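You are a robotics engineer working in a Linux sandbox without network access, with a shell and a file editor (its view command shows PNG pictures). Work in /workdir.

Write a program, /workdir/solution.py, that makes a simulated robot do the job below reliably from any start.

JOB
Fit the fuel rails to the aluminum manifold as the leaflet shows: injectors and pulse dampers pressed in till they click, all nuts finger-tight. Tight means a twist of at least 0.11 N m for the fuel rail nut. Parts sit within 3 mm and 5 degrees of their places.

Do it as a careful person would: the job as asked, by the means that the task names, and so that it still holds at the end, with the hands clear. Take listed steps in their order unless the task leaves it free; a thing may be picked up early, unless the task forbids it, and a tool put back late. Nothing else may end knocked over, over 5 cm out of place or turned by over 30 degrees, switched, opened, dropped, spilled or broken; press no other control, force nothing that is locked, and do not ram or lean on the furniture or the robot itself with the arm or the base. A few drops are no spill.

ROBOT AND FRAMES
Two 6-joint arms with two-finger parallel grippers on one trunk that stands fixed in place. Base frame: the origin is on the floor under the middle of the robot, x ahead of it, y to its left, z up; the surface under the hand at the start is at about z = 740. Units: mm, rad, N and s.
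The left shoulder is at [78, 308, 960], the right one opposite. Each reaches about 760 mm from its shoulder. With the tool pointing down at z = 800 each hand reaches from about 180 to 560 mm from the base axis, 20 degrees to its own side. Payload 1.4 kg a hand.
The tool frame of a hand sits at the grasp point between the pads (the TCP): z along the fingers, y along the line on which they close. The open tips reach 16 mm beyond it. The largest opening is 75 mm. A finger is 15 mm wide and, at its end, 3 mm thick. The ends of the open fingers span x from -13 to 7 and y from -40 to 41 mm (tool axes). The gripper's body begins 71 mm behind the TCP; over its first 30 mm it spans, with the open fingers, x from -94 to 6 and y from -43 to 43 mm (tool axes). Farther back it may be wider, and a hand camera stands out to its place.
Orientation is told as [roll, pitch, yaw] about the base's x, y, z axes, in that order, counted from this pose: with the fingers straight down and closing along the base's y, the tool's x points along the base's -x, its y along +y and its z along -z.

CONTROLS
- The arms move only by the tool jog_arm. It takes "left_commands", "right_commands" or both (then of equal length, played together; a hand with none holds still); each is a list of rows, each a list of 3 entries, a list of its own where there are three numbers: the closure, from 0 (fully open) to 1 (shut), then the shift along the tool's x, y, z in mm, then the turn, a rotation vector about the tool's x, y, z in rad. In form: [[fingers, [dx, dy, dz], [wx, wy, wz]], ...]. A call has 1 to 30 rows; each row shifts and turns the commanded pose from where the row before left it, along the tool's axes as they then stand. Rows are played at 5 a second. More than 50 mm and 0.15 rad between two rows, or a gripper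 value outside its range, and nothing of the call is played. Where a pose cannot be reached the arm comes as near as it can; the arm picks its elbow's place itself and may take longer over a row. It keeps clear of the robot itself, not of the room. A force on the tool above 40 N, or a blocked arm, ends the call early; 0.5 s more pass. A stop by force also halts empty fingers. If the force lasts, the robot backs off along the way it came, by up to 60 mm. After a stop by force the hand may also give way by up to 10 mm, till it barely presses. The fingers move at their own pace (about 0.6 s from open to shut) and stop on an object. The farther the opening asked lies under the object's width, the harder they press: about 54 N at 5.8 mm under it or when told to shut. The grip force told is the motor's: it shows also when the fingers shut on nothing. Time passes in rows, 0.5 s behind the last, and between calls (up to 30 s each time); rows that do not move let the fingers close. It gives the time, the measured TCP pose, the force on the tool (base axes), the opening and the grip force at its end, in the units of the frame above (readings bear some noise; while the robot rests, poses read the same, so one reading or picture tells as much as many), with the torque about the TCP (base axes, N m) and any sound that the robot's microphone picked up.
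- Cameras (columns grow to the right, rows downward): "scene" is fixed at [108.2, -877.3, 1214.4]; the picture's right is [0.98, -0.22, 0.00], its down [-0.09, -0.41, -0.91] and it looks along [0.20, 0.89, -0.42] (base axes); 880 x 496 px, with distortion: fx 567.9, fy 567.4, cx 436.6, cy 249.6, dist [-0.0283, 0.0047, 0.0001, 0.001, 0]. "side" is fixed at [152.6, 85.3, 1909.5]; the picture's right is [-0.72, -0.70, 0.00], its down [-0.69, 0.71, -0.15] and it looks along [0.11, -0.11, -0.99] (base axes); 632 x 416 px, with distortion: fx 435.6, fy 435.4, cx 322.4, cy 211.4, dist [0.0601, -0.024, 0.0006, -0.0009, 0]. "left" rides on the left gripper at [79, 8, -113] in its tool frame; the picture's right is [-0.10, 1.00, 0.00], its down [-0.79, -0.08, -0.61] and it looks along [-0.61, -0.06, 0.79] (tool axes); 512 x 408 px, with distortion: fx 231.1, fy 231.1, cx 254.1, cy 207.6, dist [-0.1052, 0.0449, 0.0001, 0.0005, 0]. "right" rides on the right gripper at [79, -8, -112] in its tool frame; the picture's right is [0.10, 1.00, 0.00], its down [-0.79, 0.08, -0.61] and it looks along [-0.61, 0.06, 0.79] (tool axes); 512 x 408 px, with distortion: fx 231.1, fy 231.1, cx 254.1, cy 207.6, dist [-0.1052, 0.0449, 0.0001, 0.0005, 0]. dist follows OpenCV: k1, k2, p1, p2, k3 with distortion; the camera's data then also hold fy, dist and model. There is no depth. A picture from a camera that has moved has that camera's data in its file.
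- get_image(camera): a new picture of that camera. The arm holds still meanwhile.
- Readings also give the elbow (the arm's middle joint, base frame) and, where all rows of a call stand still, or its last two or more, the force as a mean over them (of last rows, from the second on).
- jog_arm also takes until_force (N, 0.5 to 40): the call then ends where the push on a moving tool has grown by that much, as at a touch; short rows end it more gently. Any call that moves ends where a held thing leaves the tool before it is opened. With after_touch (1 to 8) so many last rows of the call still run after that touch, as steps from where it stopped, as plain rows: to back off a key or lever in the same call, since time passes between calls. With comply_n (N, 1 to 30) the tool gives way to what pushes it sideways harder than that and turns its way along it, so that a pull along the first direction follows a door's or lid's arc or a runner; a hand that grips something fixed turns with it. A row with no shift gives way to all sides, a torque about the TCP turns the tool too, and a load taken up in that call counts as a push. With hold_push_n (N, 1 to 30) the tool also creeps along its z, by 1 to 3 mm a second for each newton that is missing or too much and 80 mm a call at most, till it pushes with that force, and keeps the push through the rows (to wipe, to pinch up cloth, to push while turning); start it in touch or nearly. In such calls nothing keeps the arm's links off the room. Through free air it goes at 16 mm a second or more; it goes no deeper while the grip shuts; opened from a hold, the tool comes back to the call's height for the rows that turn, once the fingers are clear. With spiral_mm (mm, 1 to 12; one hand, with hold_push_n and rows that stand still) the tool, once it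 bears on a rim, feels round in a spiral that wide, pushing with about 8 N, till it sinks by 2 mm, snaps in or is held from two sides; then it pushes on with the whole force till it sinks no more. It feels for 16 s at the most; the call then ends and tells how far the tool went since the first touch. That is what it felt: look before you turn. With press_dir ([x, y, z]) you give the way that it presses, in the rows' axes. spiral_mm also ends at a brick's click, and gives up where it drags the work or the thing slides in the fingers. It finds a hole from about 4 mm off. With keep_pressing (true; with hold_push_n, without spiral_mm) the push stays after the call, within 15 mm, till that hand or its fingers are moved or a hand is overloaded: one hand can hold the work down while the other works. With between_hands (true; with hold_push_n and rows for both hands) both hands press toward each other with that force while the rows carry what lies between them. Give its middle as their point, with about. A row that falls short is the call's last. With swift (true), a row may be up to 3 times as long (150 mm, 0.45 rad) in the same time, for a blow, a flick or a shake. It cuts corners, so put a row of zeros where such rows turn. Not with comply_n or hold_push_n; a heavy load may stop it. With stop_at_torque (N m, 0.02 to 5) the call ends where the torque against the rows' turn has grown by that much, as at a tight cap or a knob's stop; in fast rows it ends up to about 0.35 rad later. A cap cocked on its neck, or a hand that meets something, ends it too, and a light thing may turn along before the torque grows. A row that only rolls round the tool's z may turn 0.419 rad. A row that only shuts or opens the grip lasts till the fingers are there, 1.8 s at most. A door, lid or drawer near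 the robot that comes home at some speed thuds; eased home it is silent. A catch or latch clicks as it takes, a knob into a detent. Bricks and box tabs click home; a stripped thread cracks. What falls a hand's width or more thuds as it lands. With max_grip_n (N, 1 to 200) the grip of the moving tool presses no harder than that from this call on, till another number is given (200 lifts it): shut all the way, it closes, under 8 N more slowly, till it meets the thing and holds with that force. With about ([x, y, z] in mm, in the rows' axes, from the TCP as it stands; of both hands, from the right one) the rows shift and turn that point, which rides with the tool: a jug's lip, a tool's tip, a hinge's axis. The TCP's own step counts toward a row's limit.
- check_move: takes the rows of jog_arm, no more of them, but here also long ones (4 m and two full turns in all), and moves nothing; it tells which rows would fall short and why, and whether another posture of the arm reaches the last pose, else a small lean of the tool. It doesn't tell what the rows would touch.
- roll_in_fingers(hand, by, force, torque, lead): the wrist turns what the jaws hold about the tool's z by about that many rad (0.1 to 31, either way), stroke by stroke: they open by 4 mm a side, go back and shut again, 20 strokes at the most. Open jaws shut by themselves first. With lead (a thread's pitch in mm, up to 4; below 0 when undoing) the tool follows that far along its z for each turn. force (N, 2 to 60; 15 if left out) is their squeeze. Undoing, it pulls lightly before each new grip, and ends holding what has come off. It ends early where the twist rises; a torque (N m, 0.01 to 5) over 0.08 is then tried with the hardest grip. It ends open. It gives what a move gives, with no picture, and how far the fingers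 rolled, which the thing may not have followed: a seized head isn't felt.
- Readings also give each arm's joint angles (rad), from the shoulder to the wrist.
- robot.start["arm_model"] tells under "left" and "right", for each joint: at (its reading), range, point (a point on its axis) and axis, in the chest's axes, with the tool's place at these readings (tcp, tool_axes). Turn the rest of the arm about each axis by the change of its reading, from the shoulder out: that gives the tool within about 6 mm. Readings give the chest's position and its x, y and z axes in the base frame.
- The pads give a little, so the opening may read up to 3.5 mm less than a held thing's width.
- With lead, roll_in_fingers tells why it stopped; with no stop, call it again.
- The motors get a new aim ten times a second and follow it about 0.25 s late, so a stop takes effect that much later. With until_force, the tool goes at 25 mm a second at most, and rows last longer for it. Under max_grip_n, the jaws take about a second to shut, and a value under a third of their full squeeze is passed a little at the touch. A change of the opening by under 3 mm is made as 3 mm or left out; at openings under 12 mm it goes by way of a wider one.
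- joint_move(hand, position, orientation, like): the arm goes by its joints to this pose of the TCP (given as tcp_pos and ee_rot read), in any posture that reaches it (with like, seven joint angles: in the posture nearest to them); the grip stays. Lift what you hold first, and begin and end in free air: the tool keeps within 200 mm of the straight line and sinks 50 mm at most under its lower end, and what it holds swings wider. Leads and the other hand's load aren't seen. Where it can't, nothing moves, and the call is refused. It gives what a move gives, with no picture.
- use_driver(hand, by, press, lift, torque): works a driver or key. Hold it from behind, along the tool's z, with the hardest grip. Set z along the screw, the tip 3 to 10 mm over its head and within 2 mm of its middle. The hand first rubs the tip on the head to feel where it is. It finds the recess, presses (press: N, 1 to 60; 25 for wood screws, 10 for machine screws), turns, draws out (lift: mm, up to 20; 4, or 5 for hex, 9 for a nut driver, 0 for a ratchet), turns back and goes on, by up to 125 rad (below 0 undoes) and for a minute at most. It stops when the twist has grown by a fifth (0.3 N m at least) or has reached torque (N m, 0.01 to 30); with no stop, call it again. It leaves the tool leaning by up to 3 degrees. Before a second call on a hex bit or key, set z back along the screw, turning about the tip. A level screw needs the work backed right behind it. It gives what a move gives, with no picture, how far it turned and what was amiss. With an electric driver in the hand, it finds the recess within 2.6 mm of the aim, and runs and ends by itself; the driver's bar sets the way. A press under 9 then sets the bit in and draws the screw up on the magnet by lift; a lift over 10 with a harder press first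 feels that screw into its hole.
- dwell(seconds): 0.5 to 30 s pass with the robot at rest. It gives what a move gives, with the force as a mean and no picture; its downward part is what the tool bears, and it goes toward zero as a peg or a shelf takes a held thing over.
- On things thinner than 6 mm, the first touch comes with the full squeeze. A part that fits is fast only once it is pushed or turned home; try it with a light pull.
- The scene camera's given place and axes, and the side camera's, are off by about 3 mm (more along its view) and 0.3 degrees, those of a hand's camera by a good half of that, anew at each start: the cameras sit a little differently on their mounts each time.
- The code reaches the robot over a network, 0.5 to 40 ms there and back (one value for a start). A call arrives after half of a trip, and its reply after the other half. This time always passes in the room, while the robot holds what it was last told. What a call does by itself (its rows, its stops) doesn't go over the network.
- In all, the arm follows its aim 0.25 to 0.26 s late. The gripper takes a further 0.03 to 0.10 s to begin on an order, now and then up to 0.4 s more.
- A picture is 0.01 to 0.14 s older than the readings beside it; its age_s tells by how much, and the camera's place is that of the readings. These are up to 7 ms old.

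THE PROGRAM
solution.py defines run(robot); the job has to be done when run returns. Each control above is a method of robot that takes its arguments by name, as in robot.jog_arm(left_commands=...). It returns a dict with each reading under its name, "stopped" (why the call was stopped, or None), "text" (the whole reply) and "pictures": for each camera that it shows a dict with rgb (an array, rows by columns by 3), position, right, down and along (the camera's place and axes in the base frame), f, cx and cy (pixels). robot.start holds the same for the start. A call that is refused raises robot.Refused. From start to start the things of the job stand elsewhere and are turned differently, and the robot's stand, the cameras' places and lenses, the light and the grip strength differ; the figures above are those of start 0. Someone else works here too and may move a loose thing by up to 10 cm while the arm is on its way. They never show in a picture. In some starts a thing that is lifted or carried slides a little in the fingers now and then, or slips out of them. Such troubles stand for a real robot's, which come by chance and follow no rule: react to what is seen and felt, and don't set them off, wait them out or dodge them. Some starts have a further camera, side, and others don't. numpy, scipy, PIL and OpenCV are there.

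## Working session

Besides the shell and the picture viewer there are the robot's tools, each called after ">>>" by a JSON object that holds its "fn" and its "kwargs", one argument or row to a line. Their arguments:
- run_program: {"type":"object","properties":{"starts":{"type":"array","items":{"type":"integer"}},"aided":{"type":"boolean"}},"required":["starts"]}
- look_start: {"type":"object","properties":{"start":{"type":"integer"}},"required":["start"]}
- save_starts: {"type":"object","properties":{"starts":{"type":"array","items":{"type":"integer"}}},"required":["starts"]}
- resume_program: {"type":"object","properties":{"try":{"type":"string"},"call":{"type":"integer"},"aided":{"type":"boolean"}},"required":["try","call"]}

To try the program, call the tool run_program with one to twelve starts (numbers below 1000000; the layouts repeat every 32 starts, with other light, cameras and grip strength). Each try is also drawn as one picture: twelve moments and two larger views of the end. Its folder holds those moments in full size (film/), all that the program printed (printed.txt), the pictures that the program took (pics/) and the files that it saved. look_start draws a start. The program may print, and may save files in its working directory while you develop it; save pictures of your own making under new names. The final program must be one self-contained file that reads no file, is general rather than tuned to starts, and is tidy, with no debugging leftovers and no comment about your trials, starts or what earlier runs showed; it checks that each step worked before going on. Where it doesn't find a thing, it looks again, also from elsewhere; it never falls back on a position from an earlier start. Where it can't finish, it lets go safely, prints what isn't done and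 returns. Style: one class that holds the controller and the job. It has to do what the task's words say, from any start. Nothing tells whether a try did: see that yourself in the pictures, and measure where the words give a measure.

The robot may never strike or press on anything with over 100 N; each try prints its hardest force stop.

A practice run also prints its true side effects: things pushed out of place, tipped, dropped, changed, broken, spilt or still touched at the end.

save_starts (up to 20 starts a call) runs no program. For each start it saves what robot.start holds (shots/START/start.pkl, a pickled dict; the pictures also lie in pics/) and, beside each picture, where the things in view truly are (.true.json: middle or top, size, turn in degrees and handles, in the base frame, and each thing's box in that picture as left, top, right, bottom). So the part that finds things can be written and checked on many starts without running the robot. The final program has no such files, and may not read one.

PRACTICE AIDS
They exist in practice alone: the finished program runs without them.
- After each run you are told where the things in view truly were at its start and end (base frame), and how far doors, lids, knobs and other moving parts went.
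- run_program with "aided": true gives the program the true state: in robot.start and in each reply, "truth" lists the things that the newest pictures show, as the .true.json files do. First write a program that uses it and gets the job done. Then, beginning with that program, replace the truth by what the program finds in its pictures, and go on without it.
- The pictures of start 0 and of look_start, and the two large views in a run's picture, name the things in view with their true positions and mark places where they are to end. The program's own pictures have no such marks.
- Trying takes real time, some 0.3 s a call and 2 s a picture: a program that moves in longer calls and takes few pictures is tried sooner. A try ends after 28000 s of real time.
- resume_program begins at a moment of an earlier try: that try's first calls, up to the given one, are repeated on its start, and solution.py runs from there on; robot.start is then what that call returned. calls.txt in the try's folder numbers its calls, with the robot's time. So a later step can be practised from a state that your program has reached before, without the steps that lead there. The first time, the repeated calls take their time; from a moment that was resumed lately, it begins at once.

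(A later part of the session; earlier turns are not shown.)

```bash
cd /workdir && cat src/g_job.py | head -330
```

```text
# ---------------------------------------------------------------------------
# The controller and the job
# ---------------------------------------------------------------------------

SAFE_HEIGHT = 105.0
PATIENCE = 6000.0  # seconds after which the job is given up
PECKS = [(0, 0), (1.6, 0), (-1.6, 0), (0, 1.4), (0, -1.4), (3, 0), (-3, 0)]  # along and across the line of sight
NUT_GAP = 28.0   # the opening of the fingers as they swing back round a nut
NUT_GRIP = 32.0  # with this squeeze the fingers ride up a nut's corners at about 0.3 N m
GAZE = unit([-0.33, 0.0, 0.94])
FINEST = np.array([0.0004, 0.0005, 0.0006, 0.001, 0.0015, 0.004])


def in_reach_steps(start, poses):
    """The poses, with others put between wherever a step is too long for one row."""
    steps = [start]
    for T in poses:
        last, step = steps[-1], difference(T, steps[-1])
        count = int(max(np.linalg.norm(step[:3]) / 49, np.linalg.norm(step[3:]) / 0.148)) + 1
        steps += [nudged(last, step * k / count) for k in range(1, count + 1)]
    return steps[1:]


class Mishap(Exception):
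    """A step that didn't go as planned."""


class Job:
    """Drives both arms and does the steps of the leaflet."""

    def __init__(self, robot):
        self.robot = robot
        self.random = np.random.default_rng(0)
        self.arms = [Record(name=name, side=side, mount=usual_mount(side), errors=USUAL_ERRORS.copy(),
                            expected=USUAL_ERRORS.copy(), mount_spread=ARM_SPREAD[24:], sightings=[], closure=0.0,
                            droop=np.zeros(6), friction=DEAD_BAND.copy(), held=None, unsure=0, way_out=None,
                            doubt=45.0)
                     for name, side in SIDES.items()]
        self.kinds = part_kinds()
        self.seats = seats()
        self.manifold = None
        self.fixtures = []
        self.boards = []
        self.parts = []
        self.leads = []
        self.clicks = 0
        self.trouble = None
        self.astray = False
        self.read(robot.start)
        for arm in self.arms:
            arm.command = arm.tool
            arm.bias = view_of(robot.start["pictures"][arm.name]).pose[:3, 3] - (arm.tool @ arm.mount)[:3, 3]

    # ----- Moving -----

    def read(self, reply):
        self.reply = reply
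        self.clicks += any(word in reply["text"].partition("heard:")[2] for word in ("snap", "click"))
        for arm in self.arms:
            if arm.name + "_tcp_pos" in reply:
                axes = Rotation.from_euler("xyz", reply[arm.name + "_ee_rot"]).as_matrix()
                arm.tool = pose(axes, reply[arm.name + "_tcp_pos"]) @ FINGERS_DOWN
                arm.angles = backward(arm.side, arm.tool)
                arm.force = np.array(reply[arm.name + "_force"])
                arm.moment = np.array(reply[arm.name + "_moment"])
                arm.opening = reply[arm.name + "_gripper_width"]

    def pull(self, arm):
        return np.nan_to_num(np.tanh((backward(arm.side, arm.command) - arm.angles) / 0.002))

    def posture(self, arm):
        return true_frames(arm, arm.angles, self.pull(arm))

    def tool(self, arm):
        return self.posture(arm)[6]

    def play(self, arm, commands, **options):
        """Plays commanded poses as rows."""
        for first in range(0, len(commands), 30):
            rows = []
            for T in commands[first:first + 30]:
                step = inverse(arm.command) @ T
                move, twist = step[:3, 3].round(1), turn_of(step).round(4)
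                rows.append([arm.closure, move.tolist(), twist.tolist()])
                arm.command = arm.command @ shift(move) @ turn(twist)
            self.read(self.robot.jog_arm(**{arm.name + "_commands": rows}, **options))
            stopped = self.reply["stopped"] or "out of reach" in self.reply["text"] and "out of reach"
            if stopped:
                self.anchor(arm)
                if arm.held and "left the tool" in stopped:
                    self.lose(arm)
                raise Mishap(stopped)

    def anchor(self, arm):
        """Makes the commanded pose known again."""
        T = arm.tool
        try:
            self.read(self.robot.joint_move(hand=arm.name, position=T[:3, 3].tolist(), orientation=Rotation.from_matrix(
                (T @ FINGERS_DOWN)[:3, :3]).as_euler("xyz").tolist()))
        except self.robot.Refused:
            self.read(self.robot.dwell(seconds=0.5))
        arm.command = T

    def follow(self, arm, path, speed=1.0, rest=1, push=0.0, **options):
        """Runs along joint readings with eased ends, leading the joints by their friction and their delay.

        With push, the tool bears down on what it touches with that force.
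        """
        path = np.vstack([arm.angles, path])
        effort = np.maximum(np.linalg.norm(np.diff(forward(arm.side, path)[:, :3, 3], axis=0), axis=1) / 44,
                            np.linalg.norm(np.diff(path, axis=0), axis=1) / 0.15)
        along = np.r_[0, np.cumsum(effort + 1e-9)]
        count = int(along[-1] / speed) + 1
        while True:
            pace = np.minimum(np.minimum(np.arange(1, count + 1), np.arange(count, 0, -1)), 3.0)
            share = np.r_[0, np.cumsum(pace) / pace.sum(), np.ones(rest)]
            angles = np.stack([np.interp(share * along[-1], along, column) for column in path.T], 1)
            steps, ways = np.diff(angles, axis=0), [np.zeros(6)]
            for step in steps:
                ways.append(np.where(np.abs(step) > 1e-4, np.sign(step), ways[-1]))
            chain = frames(arm.side, angles[1:])
            lead = joint_lag(arm, angles[1:], np.array(ways[1:]), torques(chain, chain[:, 6, :3, 3], -push * Z))
            ahead = np.vstack([steps[1:], np.zeros(6)])
            lead += 5 * JOINT_DELAY * np.sign(steps) * np.minimum(np.abs(steps), np.abs(ahead)) * (steps * ahead > 0)
            commands = forward(arm.side, angles[1:] + lead)
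            if len(in_reach_steps(commands[0], commands[1:])) < len(commands):
                break
            count += 1 + count // 12
        arm.ways = ways[-1]
        self.play(arm, in_reach_steps(arm.command, commands), **options)

    def learn_lag(self, arm, before):
        """After a move through free air, takes what the joints trail by as their droop and friction."""
        trail = np.nan_to_num(backward(arm.side, arm.command) - arm.angles)
        miss = np.clip(trail - joint_lag(arm, arm.angles, arm.ways), -0.008, 0.008)
        miss *= (arm.angles - before) * arm.ways > 0.0015
        arm.droop = arm.droop + 0.15 * miss
        arm.friction = np.clip(arm.friction + 0.07 * arm.ways * miss, 0.3 * DEAD_BAND, 2 * DEAD_BAND)

    def readings_along(self, arm, targets):
        """Joint readings along straight lines from the tool's true pose through the targets."""
        poses = [self.tool(arm)]
        for target in targets:
            start, step = poses[-1], difference(target, poses[-1])
            count = int(np.linalg.norm(step[:3]) / 8 + np.linalg.norm(step[3:]) / 0.05) + 1
            poses += [nudged(start, step * k / count) for k in range(1, count + 1)]
        angles = readings_for(arm, np.array(poses))
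        still = np.abs(angles - angles[0]).max(0) < FINEST
        return np.where(still, arm.angles, arm.angles + angles[1:] - angles[0]
                        + arm.errors[18:24] * (self.pull(arm) - np.sign(angles[-1] - angles[-2])))

    def glide(self, arm, *targets, speed=0.3, rest=1, **options):
        """Moves the tool along straight lines through these poses."""
        path = self.readings_along(arm, targets)
        if (slack(arm, path) < -0.025).any():
            raise Mishap("out of reach")
        self.follow(arm, path, speed, rest, **options)

    def settle(self, arm, target, back, tolerance=0.7, point=(0, 0, 0), tries=3):
        """Comes to a pose through free air from a step back, again and again till a point of the tool is near enough.

        Gives the shift by which the aim has to be led there.
        """
        aim = np.zeros(3)
        for attempt in range(tries):
            self.glide(arm, shift(aim + back) @ target, shift(aim) @ target)
            self.learn_lag(arm, readings_for(arm, shift(aim + back) @ target))
            miss = apply(target, point) - apply(self.tool(arm), point)
            if np.linalg.norm(miss - 0.7 * unit(back) * (unit(back) @ miss)) < tolerance * (1 + 0.15 * attempt):
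                break
            aim = np.clip(aim + 0.45 * miss, -3, 3)
        log("      settle", attempt + 1, miss)
        return shift(aim)

    def bear(self, arm, goals, forces, point=(0, 0, 0), **options):
        """Row by row, commands the tool to stand at the goals and push with the forces at one of its points."""
        angles = readings_for(arm, np.array(goals))
        chain = frames(arm.side, angles)
        load = torques(chain, chain[:, 6, :3] @ np.r_[point, 1], np.array(forces, float)[:, None])
        commands = forward(arm.side, angles + arm.errors[12:18] * load + joint_lag(arm, angles, 0.0, load))
        self.play(arm, in_reach_steps(arm.command, commands), **options)

    def grip(self, arm, opening, **options):
        arm.closure = float(np.clip(1 - opening / WIDEST, 0, 1))
        self.play(arm, [arm.command] * 2, **options)

    def scene(self, arm=None, without=()):
        """All that stands about, for an arm that has to keep clear of it."""
        things = [(TRUNK, np.eye(4)), *self.fixtures] + [(MANIFOLD, self.manifold)] * (self.manifold is not None)
        things += [(board.shape, T) for board, T in self.boards]
        things += [(part.kind.shape, part.pose) for part in self.parts
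                   if not any(part is other for other in (*without, *(a.held for a in self.arms)))]
        return things + (self.shapes_of(self.other(arm)) if arm else [])

    def other(self, arm):
        return self.arms[arm is self.arms[0]]

    def shapes_of(self, arm):
        chain = self.posture(arm)
        return hand_scene(chain[6], arm.opening) + [(shape, chain[k]) for k, shape in LINK_SHAPES]

    def room(self, arm, angles, scene):
        """The least clearance of an arm, with what it holds, in each of these postures."""
        load = np.zeros((0, 4))
        if arm.held:
            balls = arm.held.kind.balls
            load = np.c_[apply(inverse(arm.grasp), balls[:, :3]), balls[:, 3]]
        return room_for(arm, angles, scene, max(arm.opening, WIDEST * (1 - arm.closure)), load)

    def route(self, arm, goal):
        """A path of joint readings to the goal that keeps clear of everything, or None."""
        if slack(arm, goal) < -0.05:
            return None
        scene, start = self.scene(arm), arm.angles
        wanted = min(arm.doubt + 10, 28)
        ends = np.minimum(self.room(arm, np.array([start, goal]), scene) - 1, wanted)
        points = forward(arm.side, np.array([start, goal]))[:, :3, 3]

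        def leg(a, b):
            return np.linspace(a, b, int(np.abs((b - a) * [500, 500, 400, 240, 180, 100]).sum() / 22) + 2)[1:]

        def clear(a, b):
            path = leg(a, b)
            apart = np.linalg.norm(forward(arm.side, path)[:, None, :3, 3] - points, axis=2)
            apart += 60 * np.linalg.norm(path[:, None] - [start, goal], axis=2)
            high = forward(arm.side, path)[:, 2, 3] >= np.minimum((points[:, 2] - 12 + 0.5 * apart).min(1), BENCH + SAFE_HEIGHT)
            return high.all() and (self.room(arm, path, scene) >= np.minimum((ends + 0.12 * apart).min(1), wanted)).all()

        def lifted(angles):
            T = forward(arm.side, angles)
            inward = unit((shoulder(arm.side) - T[:3, 3]) * [1, 1, 0]) * np.sign(angles[1])
            tries = backward(arm.side, np.array([shift(up * Z + back * inward) @ T for up in (70, 150) for back in (0, 50)]))
            return list(tries[slack(arm, tries) > 0])

        nodes = [start, goal, *lifted(start), *lifted(goal)]
        known = {}
        for _ in range(4):
            apart = np.linalg.norm((np.array(nodes)[:, None] - nodes) * [2, 2, 2, 1, 1, 1], axis=2) + 0.3
            while True:
                for (i, j), free in known.items():
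                    apart[i, j] = apart[j, i] = apart[i, j] if free else 0
                before = dijkstra(apart, indices=1, return_predecessors=True)[1]
                if before[0] < 0:
                    break
                order = [0]
                while order[-1] != 1:
                    order.append(before[order[-1]])
                for i, j in zip(order, order[1:]):
                    if not known.setdefault((i, j), (i, j) in known or clear(nodes[i], nodes[j])):
                        break
                else:
                    return np.vstack([leg(nodes[i], nodes[j]) for i, j in zip(order, order[1:])])
            share = self.random.uniform(-0.1, 1.1, (60, 1))
            tries = start + share * (goal - start) + self.random.normal([0, -0.35, 0, 0, 0, 0], 0.35, (60, 6))
            tries = tries[slack(arm, tries) > 0]
            nodes += list(tries[self.room(arm, tries, scene) > wanted][:7])
        return None

    def travel(self, arm, goal):
        """Goes to joint readings through free air; gives whether it got there."""
        path = self.route(arm, goal)
        if path is None:
            log("no route", arm.name, goal)
            return False
        self.follow(arm, path, rest=2)
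        self.learn_lag(arm, path[max(len(path) - 4, 0)])
        return True

    def park(self, arm):
        goal = np.array([0.9 * arm.side, -0.1, 0.35, -0.5, 0, 0])
        return np.abs(arm.angles - goal).max() < 0.1 or self.travel(arm, goal)

    def go(self, arm, goal):
        """Travels to joint readings, first parking the other arm if it is in the way."""
        if slack(arm, goal) < -0.05:
            raise Mishap("out of reach")
        alone = self.room(arm, goal[None], self.scene())[0]
        if self.room(arm, goal[None], self.scene(arm))[0] < min(alone, 25) - 0.1:
            self.park(self.other(arm))
        if not (self.travel(arm, goal) or self.park(self.other(arm)) and self.travel(arm, goal)):
            raise Mishap("no clear way")

    def attempt(self, step, *arguments):
        """Does a step and gives whether it worked; after a mishap the hands back off from their work."""
        try:
            step(*arguments)
            return True
        except (Mishap, self.robot.Refused) as mishap:
            log("MISHAP", step.__name__, mishap)
            self.trouble = mishap
        for arm in self.arms:
            way_out, arm.way_out = arm.way_out, None
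            if way_out:
                self.attempt(way_out)
        return False

    # ----- Looking -----

    def look(self, arm):
        """A picture from the hand, placed by what is known of the arm's errors."""
        for _ in range(4):
            view = view_of(self.robot.get_image(camera=arm.name)["pictures"][arm.name])
            drift = view.pose[:3, 3] - (arm.tool @ usual_mount(arm.side))[:3, 3] - arm.bias
            if np.linalg.norm(drift) < 0.7:
                arm.bias += 0.3 * drift
                break
            log("   drift", drift)
            self.play(arm, [arm.command])
        view.arm, view.angles, view.pull = arm, arm.angles, self.pull(arm)
        view.wood = wood_tint(view)
        view.opening = arm.opening
        self.placed(view)
        view.own = [(shape, inverse(view.pose) @ T) for shape, T in
                    hand_scene(self.tool(arm), arm.opening) + self.shapes_of(self.other(arm))]
        keep(view)
        return view

    def placed(self, view):
        view.pose = true_frames(view.arm, view.angles, view.pull)[6] @ true_mount(view.arm)
        return view

    def viewpoints(self, arm, point, distances, count=400, without=(), lowest=SAFE_HEIGHT):
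        """Random clear postures in which the hand's camera has the point in plain sight."""
        draw = self.random.uniform
        T = tool_at((0, 0, 0), heading(point - shoulder(arm.side)) + draw(-1, 1, count), draw(-0.4, 0.9, count),
                    draw(-1.8, 1.8, count))
        T[:, :3, 3] = point - (T[:, :3, :3] @ (arm.mount[:3, 3] + GAZE * draw(*distances, (count, 1)))[..., None])[..., 0]
        angles = readings_for(arm, T)
```

```bash
cd /workdir && cat src/g_job.py | tail -n +331; cat src/z_dev.py
```

```text
        able = (slack(arm, angles) > 0.08) & (angles[:, 2] > -0.85) & (T[:, 2, 3] > BENCH + lowest)
        rays = (T[able] @ arm.mount)[:, :3, 3] - point
        angles = angles[able][cast(point, unit(rays), self.scene(without=without))[0] > np.linalg.norm(rays, axis=1)]
        return angles[self.room(arm, angles, self.scene()) > min(arm.doubt + 10, 29)] if len(angles) else angles

    def fixed_views(self, fresh=True):
        """Pictures from the cameras that stand in the room."""
        pictures = {name: picture for name, picture in self.robot.start["pictures"].items() if name not in SIDES}
        if fresh:
            pictures = {name: self.robot.get_image(camera=name)["pictures"][name] for name in pictures}
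        views = [view_of(picture) for picture in pictures.values()]
        for view in views:
            view.wood = wood_tint(view)
        return views

    def find_manifold(self, views):
        """Seeks the manifold all over these pictures; gives whether it was found."""
        prior = stiffness([20, 20, 0.1], [1e-3, 1e-3, 0.1])
        scene = [thing for arm in self.arms for thing in self.shapes_of(arm)] * (self.manifold is not None)
        best = max((fit([view], MANIFOLD, spot_manifold(view), prior, scene, (4, 3, 2, 2)) for view in views),
                   key=lambda found: found.score)
        log("manifold", best.scores, best.pose[:3, 3], heading(best.pose[:3, 0]))
        if best.score > 0.3:
            self.move_manifold(best.pose)
        return best.score > 0.3

    def move_manifold(self, T):
        """Lists the manifold, with all that is fitted to it, at a new pose."""
        for part in self.parts:
            if part.seat:
                part.pose = levelled(T) @ inverse(self.manifold) @ part.pose
        self.manifold = levelled(T)

    def seek_manifold(self):
        """Looks for the manifold with the arms out of the way, then from the hands."""
        for arm in self.arms:
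            self.attempt(self.park, arm)
        if self.find_manifold(self.fixed_views()):
            return
        for arm in self.arms:
            self.go(arm, backward(arm.side, tool_at((380, 80 * arm.side, BENCH + 230), -0.3 * arm.side, 0.1)))
            if self.find_manifold([self.look(arm)]):
                return
            self.park(arm)
        raise Mishap("the manifold isn't seen")

    def fit_mount(self, arm):
        """Finds how the camera sits on its mount from the open fingertips in its picture."""
        view = view_of(self.robot.start["pictures"][arm.name])
        view.pose, view.size = arm.mount, np.array([view.size[0], 262])
        tips = body([solid("robot", apply(T, s.corners)) for shape, T in hand_scene(np.eye(4), arm.opening)[1:]
                     for s in shape.solids])
        prior = pivoted(np.diag(ARM_SPREAD[24:] ** -2.0), arm.mount[:3, 3])
        found = fit([view], tips, np.eye(4), prior, [(PALM, np.eye(4))], reaches=(5, 4, 3, 2, 2))
        log("mount", found.score, difference(inverse(found.pose) @ arm.mount, arm.mount))
        if found.score > 0.4:
            arm.mount = inverse(found.pose) @ arm.mount
            arm.mount_spread = np.r_[0.3, 0.2, 0.3, 0.002, 0.002, 0.002]

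    def sight_manifold(self, view):
        """Fits the manifold in a hand's picture and adds that to the arm's sightings."""
        arm, best = view.arm, None
        for attempt in range(12 if arm.doubt > 10 else 2):
            guess = nudged(self.manifold, np.r_[self.random.normal(0, arm.doubt / 3 * (attempt > 0), 3), 0, 0, 0])
            found = fit([view], MANIFOLD, guess, stiffness(arm.doubt, arm.doubt / 500), most=400,
                        reaches=(20, 14, 10, 8, 5, 3) if arm.doubt > 10 or attempt else (6, 4))
            found = fit([view], MANIFOLD, found.pose, stiffness(20, 0.1), reaches=(3, 2, 2), most=1000)
            best = found if best is None or found.score > best.score else best
            if best.score > 0.55:
                break
        log("sight", arm.name, attempt, round(best.score, 2), round(best.count), difference(best.pose, self.manifold) * [1, 1, 1, 57, 57, 57])
        if best.score < 0.45 or best.count < 80:
            return False
        spread = np.linalg.inv(best.seen + stiffness(20, 0.1)) + np.linalg.inv(stiffness(0.3, 0.001))
        arm.sightings.append(Record(angles=view.angles, pull=view.pull, seen=inverse(view.pose) @ best.pose,
                                    root=np.linalg.cholesky(np.linalg.inv(spread)).T))
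        misses = refine_arm(arm, self.manifold, (0.01, 0.01, 1e-4))
        arm.doubt = max(3.0, 45 / len(arm.sightings) ** 1.3)
        log("   misses", misses)
        return True

    def calibrate(self, arm, count=10):
        """Learns the arm's errors from pictures of the manifold, taken in postures as unlike as can be."""
        taken, views = [], []
        for attempt in range(2 * count):
            if len(arm.sightings) >= count:
                break
            reach = (290, 340) if len(arm.sightings) < 2 else (200, 300)
            options = np.vstack([self.viewpoints(arm, apply(self.manifold, (0, y * arm.side, PORT_TOP + 1)), reach, 150)
                                 for y in (-20, 30, 80)])
            if not len(options):
                continue
            weights = np.array([3, 1.5, 1.5, 1.2, 1.2, 0.5])
            novelty = np.linalg.norm((options[:, None] - np.reshape(taken, (-1, 6))) * weights, axis=2).min(1, initial=9)
            goal = options[np.argmax(novelty - 0.2 * np.abs(options - arm.angles).max(1))]
            taken.append(goal)
            if self.attempt(self.go, arm, goal):
                views.append(self.look(arm))
                self.sight_manifold(views[-1])
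        return [self.placed(view) for view in views]

    def find_leaflet(self, views):
        """Finds the standing leaflet by the foot of its sheet, and keeps the room behind it."""
        ys = np.linspace(-204, 204, 28)
        paper = [(3, y, 14) for y in ys] + [(3 + 0.58 * up, y, 14 + up) for y in (-205, 205) for up in (5, 10, 15, 20)]
        bench = [(-12, y, 0) for y in ys] + [(3 + 0.58 * up, y, 14 + up) for y in (-218, 218) for up in (0, 3, 6, 9)]
        mark, T = climb(contrast(views, "paper", paper, bench), self.manifold[None] @ shift(220, 0, 0), (45, 110, 0.1),
                        2500, (1, 0.15, 0.08, 0.04, 0.02))
        log("leaflet", mark, T[:2, 3], heading(T[:3, 0]))
        if mark > 0.12:
            self.fixtures = [(wedge(218), T)]

    def sweep(self, cells, enough):
        """Yields pictures from the hands till all but enough of these points of the bench have been in plain sight."""
        cells = cells[clearance(cells, self.scene()) > 0]
        for arm in self.arms:
            mine, left = cells[:, 1] * arm.side >= 0, np.ones(len(cells), bool)
            while (mine & left).sum() > enough:
                todo = cells[mine & left]
                aims = todo[self.random.integers(len(todo), size=10)]
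                options = np.vstack([self.viewpoints(arm, aim, (220, 330), 120) for aim in aims])
                if not len(options):
                    break
                gains = well_placed(true_frames(arm, options)[:, 6] @ arm.mount, todo).sum(1)
                gains = gains / (1 + 0.25 * np.abs(options - arm.angles).max(1))
                if gains.max() < 1 or not self.attempt(self.go, arm, options[gains.argmax()]):
                    break
                view = self.look(arm)
                seen = well_placed(view.pose, cells) & shown(view, cells, self.scene())
                log("sweep", arm.name, len(todo), round(gains.max()), (seen & mine & left).sum())
                yield view
                if not (seen & mine & left).any():
                    break
                left &= ~seen
            cells = cells[left]
            self.attempt(self.park, arm)

    def levels_at(self, point, doubt=10.0):
        """The heights of the surfaces on which something may rest near a point."""
        for board, T in self.boards:
            within = (board.half - np.abs(apply(inverse(T), point)[:2])).min()
            if within > -doubt:
                return [BENCH + board.height] + [BENCH] * int(within < doubt)
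        return [BENCH]

    def sockets(self, kind):
        """The poses in which a part of this kind stands in a hole of a board."""
        sunk = {"injector": (RACK, 7.6, COLLAR), "spacer": (TRAY, 8.7, 14.0), "damper": (TRAY, 5.5, 9.9)}
        return [T @ shift(x, y, board.height - sunk[kind.name][2]) for board, T in self.boards for x, y, r in board.holes
                if kind.name in sunk and board is sunk[kind.name][0] and r == sunk[kind.name][1]]

    def identify(self, view, patch, paint, known=()):
        """The fit of a resting part of this paint that best explains a patch, or None."""
        tries = list(known)
        for kind in self.kinds.values():
            if kind.paint == paint and patch.area < 9 * kind.area:
                rests = [resting(kind, rest, level) for rest in kind.rests for level in self.levels_at(patch.spot, 20)]
                tries += [(kind, T) for T in guesses(view, kind, patch, rests)]
                for socket in self.sockets(kind):
                    if np.linalg.norm(project(view, apply(socket, kind.spots.mean(0))) - patch.middle) < 14 * patch.scale:
                        tries += [(kind, T) for T in guesses(view, kind, patch, [socket], 2)]
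        found = best_rest(view, patch, tries, self.scene(without=self.loose()))
        return found

    def notice(self, view, reach=380.0):
        """Adds the parts that a picture shows newly or better than before, and forgets those that it shows gone."""
        mask_known(view, self.scene(without=self.loose()) + self.loads())
        near = np.array([shift(x, y, 0) for x in (-5, 0, 5) for y in (-5, 0, 5)])
        for part in self.loose():
            spots = apply(part.pose, part.kind.spots)
            if well_placed(view.pose, spots).all() and shown(view, spots, self.scene(without=[part]) + self.loads()).all():
                if showing(view, part.kind.paint, project(view, apply_all(near, spots))).mean(1).max() < 0.25:
                    log("gone", part.kind.name, part.pose[:3, 3])
                    self.forget(part)
                    self.leads.append(spots.mean(0))
        for kind in (self.kinds[name] for name in ("rail", "injector", "nut", "spacer")):
            for patch in patches(view, kind, reach):
                there = [part for part in self.loose() if kind.paint in ("black", part.kind.paint)
                         and touches(view, part, patch)]
                if len(there) > 1 or there and (there[0].kind.paint != kind.paint or there[0].worth > 0.6 * patch.scale):
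                    continue
                found = self.identify(view, patch, kind.paint, [(part.kind, part.pose) for part in there])
                if found and found.merit > (0.35 if kind.paint == "black" else 0.1):
                    self.enter(found, found.merit * found.visible * patch.scale, there)

    def enter(self, found, worth, same):
        """Lists a newly fitted part, unless a better sighting claims its patch or its room."""
        spots = apply(found.pose, found.kind.spots)
        same = same + [part for part in self.loose() if part.kind.paint == found.kind.paint
                       and (clearance(spots, [(part.kind.shape, part.pose)]) < 1).mean() > 0.1]
        if all(worth > part.worth for part in same):
            part = same[0] if same else Record(seat=None, shunned=[], seen_from=0 * Z)
            self.parts = [other for other in self.parts if not any(other is old for old in same)] + [part]
            part.kind, part.pose, part.merit, part.worth = found.kind, found.pose, found.merit * found.visible, worth

    def loads(self):
        """What the hands hold, as part of a scene."""
        return [(arm.held.kind.shape, self.tool(arm) @ inverse(arm.grasp)) for arm in self.arms if arm.held]

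    def inspect(self, part):
        """Takes a close look at a loose part from a new side; gives whether it is still listed."""
        middle = apply(part.pose, part.kind.shape.middle)
        distances = (210, 260) if part.kind.name == "rail" else (150, 200)
        for arm in sorted(self.arms, key=lambda arm: -arm.side * middle[1]):
            options = self.viewpoints(arm, middle, distances, 1200, [part], 45)
            if not arm.held and len(options):
                eyes = unit((true_frames(arm, options)[:, 6] @ arm.mount)[:, :3, 3] - middle)
                cost = 6 * np.abs(eyes[:, 2] - 0.78) + 0.4 * np.abs(options - arm.angles).max(1)
                cost += 2 * np.maximum(eyes @ part.seen_from - 0.5, 0)
                if self.attempt(self.go, arm, options[cost.argmin()]):
                    part.worth, part.seen_from = min(part.worth, 0.15), eyes[cost.argmin()]
                    self.notice(self.look(arm))
                    break
        if part.worth <= 0.15:
            self.forget(part)
        return any(part is other for other in self.parts)

    def survey(self):
        """Finds the boards and the loose parts."""
        views = list(self.sweep(bench_cells(), 12))
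        boards = [(board, find_board(views, board, self.manifold)) for board in (RACK, TRAY)]
        self.boards = [(board, T) for board, T in boards if T is not None]
        while views:
            self.notice(views.pop())
        for part in sorted(self.loose(), key=lambda part: part.pose[1, 3]):
            if part.merit < 0.45 and any(part is other for other in self.parts):
                self.inspect(part)
        self.leads = []
        log("PARTS", *[f"\n  {p.kind.name} {apply(p.pose, p.kind.shape.middle).round()} up {p.pose[2, 2]:.1f} m {p.merit:.2f} w {p.worth:.2f}" for p in self.parts])

    def search(self, kind):
        """Looks for the missing parts of a kind: round the places where things were lost, else all over the bench."""
        cells, leads, self.leads = bench_cells(), self.leads, []
        regions = [cells[np.linalg.norm(cells[:, :2] - lead[:2], axis=1) < reach] for lead in leads for reach in (50, 140)]
        wanted = sum(seat.part is None for seat in self.seats[kind.name]) if leads else len(self.loose(kind)) + 1
        for region in regions or [cells]:
            if len(self.loose(kind)) < wanted:
                for view in self.sweep(region, len(region) // 150):
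                    self.notice(view)
                    if len(self.loose(kind)) >= wanted:
                        break
        self.leads = []

    def forget(self, part):
        self.parts = [other for other in self.parts if other is not part]

    def loose(self, kind=None):
        return [part for part in self.parts if part.seat is None and (kind is None or part.kind is kind)
                and not any(part is arm.held for arm in self.arms)]


import pickle, sys, time, os
DEBUG = []
T0 = time.time()
JOB = [None]
HOOK = [lambda *a: 0]


def tell(h):
    T=h.pose@h.grasp;a=h.site.anchor
    return f"{h.arm.name[0]}@{'rack' if a is RACK else 'seat' if a else ''}{h.pose[:2,3].round().astype(int)} t{np.degrees(np.arccos(np.clip(h.pose[2,2],-1,1))):.0f} l{np.degrees(np.arccos(-T[2,2])):.0f} w{h.width:.1f}"
np.set_printoptions(precision=2, suppress=True, linewidth=170)


def log(*words):
    job = JOB[0]
    print("%4.0f #%d" % (job.reply["clock"] if job else 0, getattr(getattr(job, "robot", 0), "calls", 0)), *words, flush=True)


def keep(view):
    view.number = JOB[0].robot.calls
    os.makedirs("views", exist_ok=True)
    slim = {k: x for k, x in vars(view).items() if k not in ("likeness", "own", "arm", "image")}
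    slim.update(name=view.arm.name, errors=view.arm.errors.copy(), mount=view.arm.mount, side=view.arm.side,
                jpg=cv2.imencode(".png", np.clip(view.image + 0.5, 0, 255).astype(np.uint8))[1])
    pickle.dump(slim, open("views/%d.pkl" % view.number, "wb"))
```

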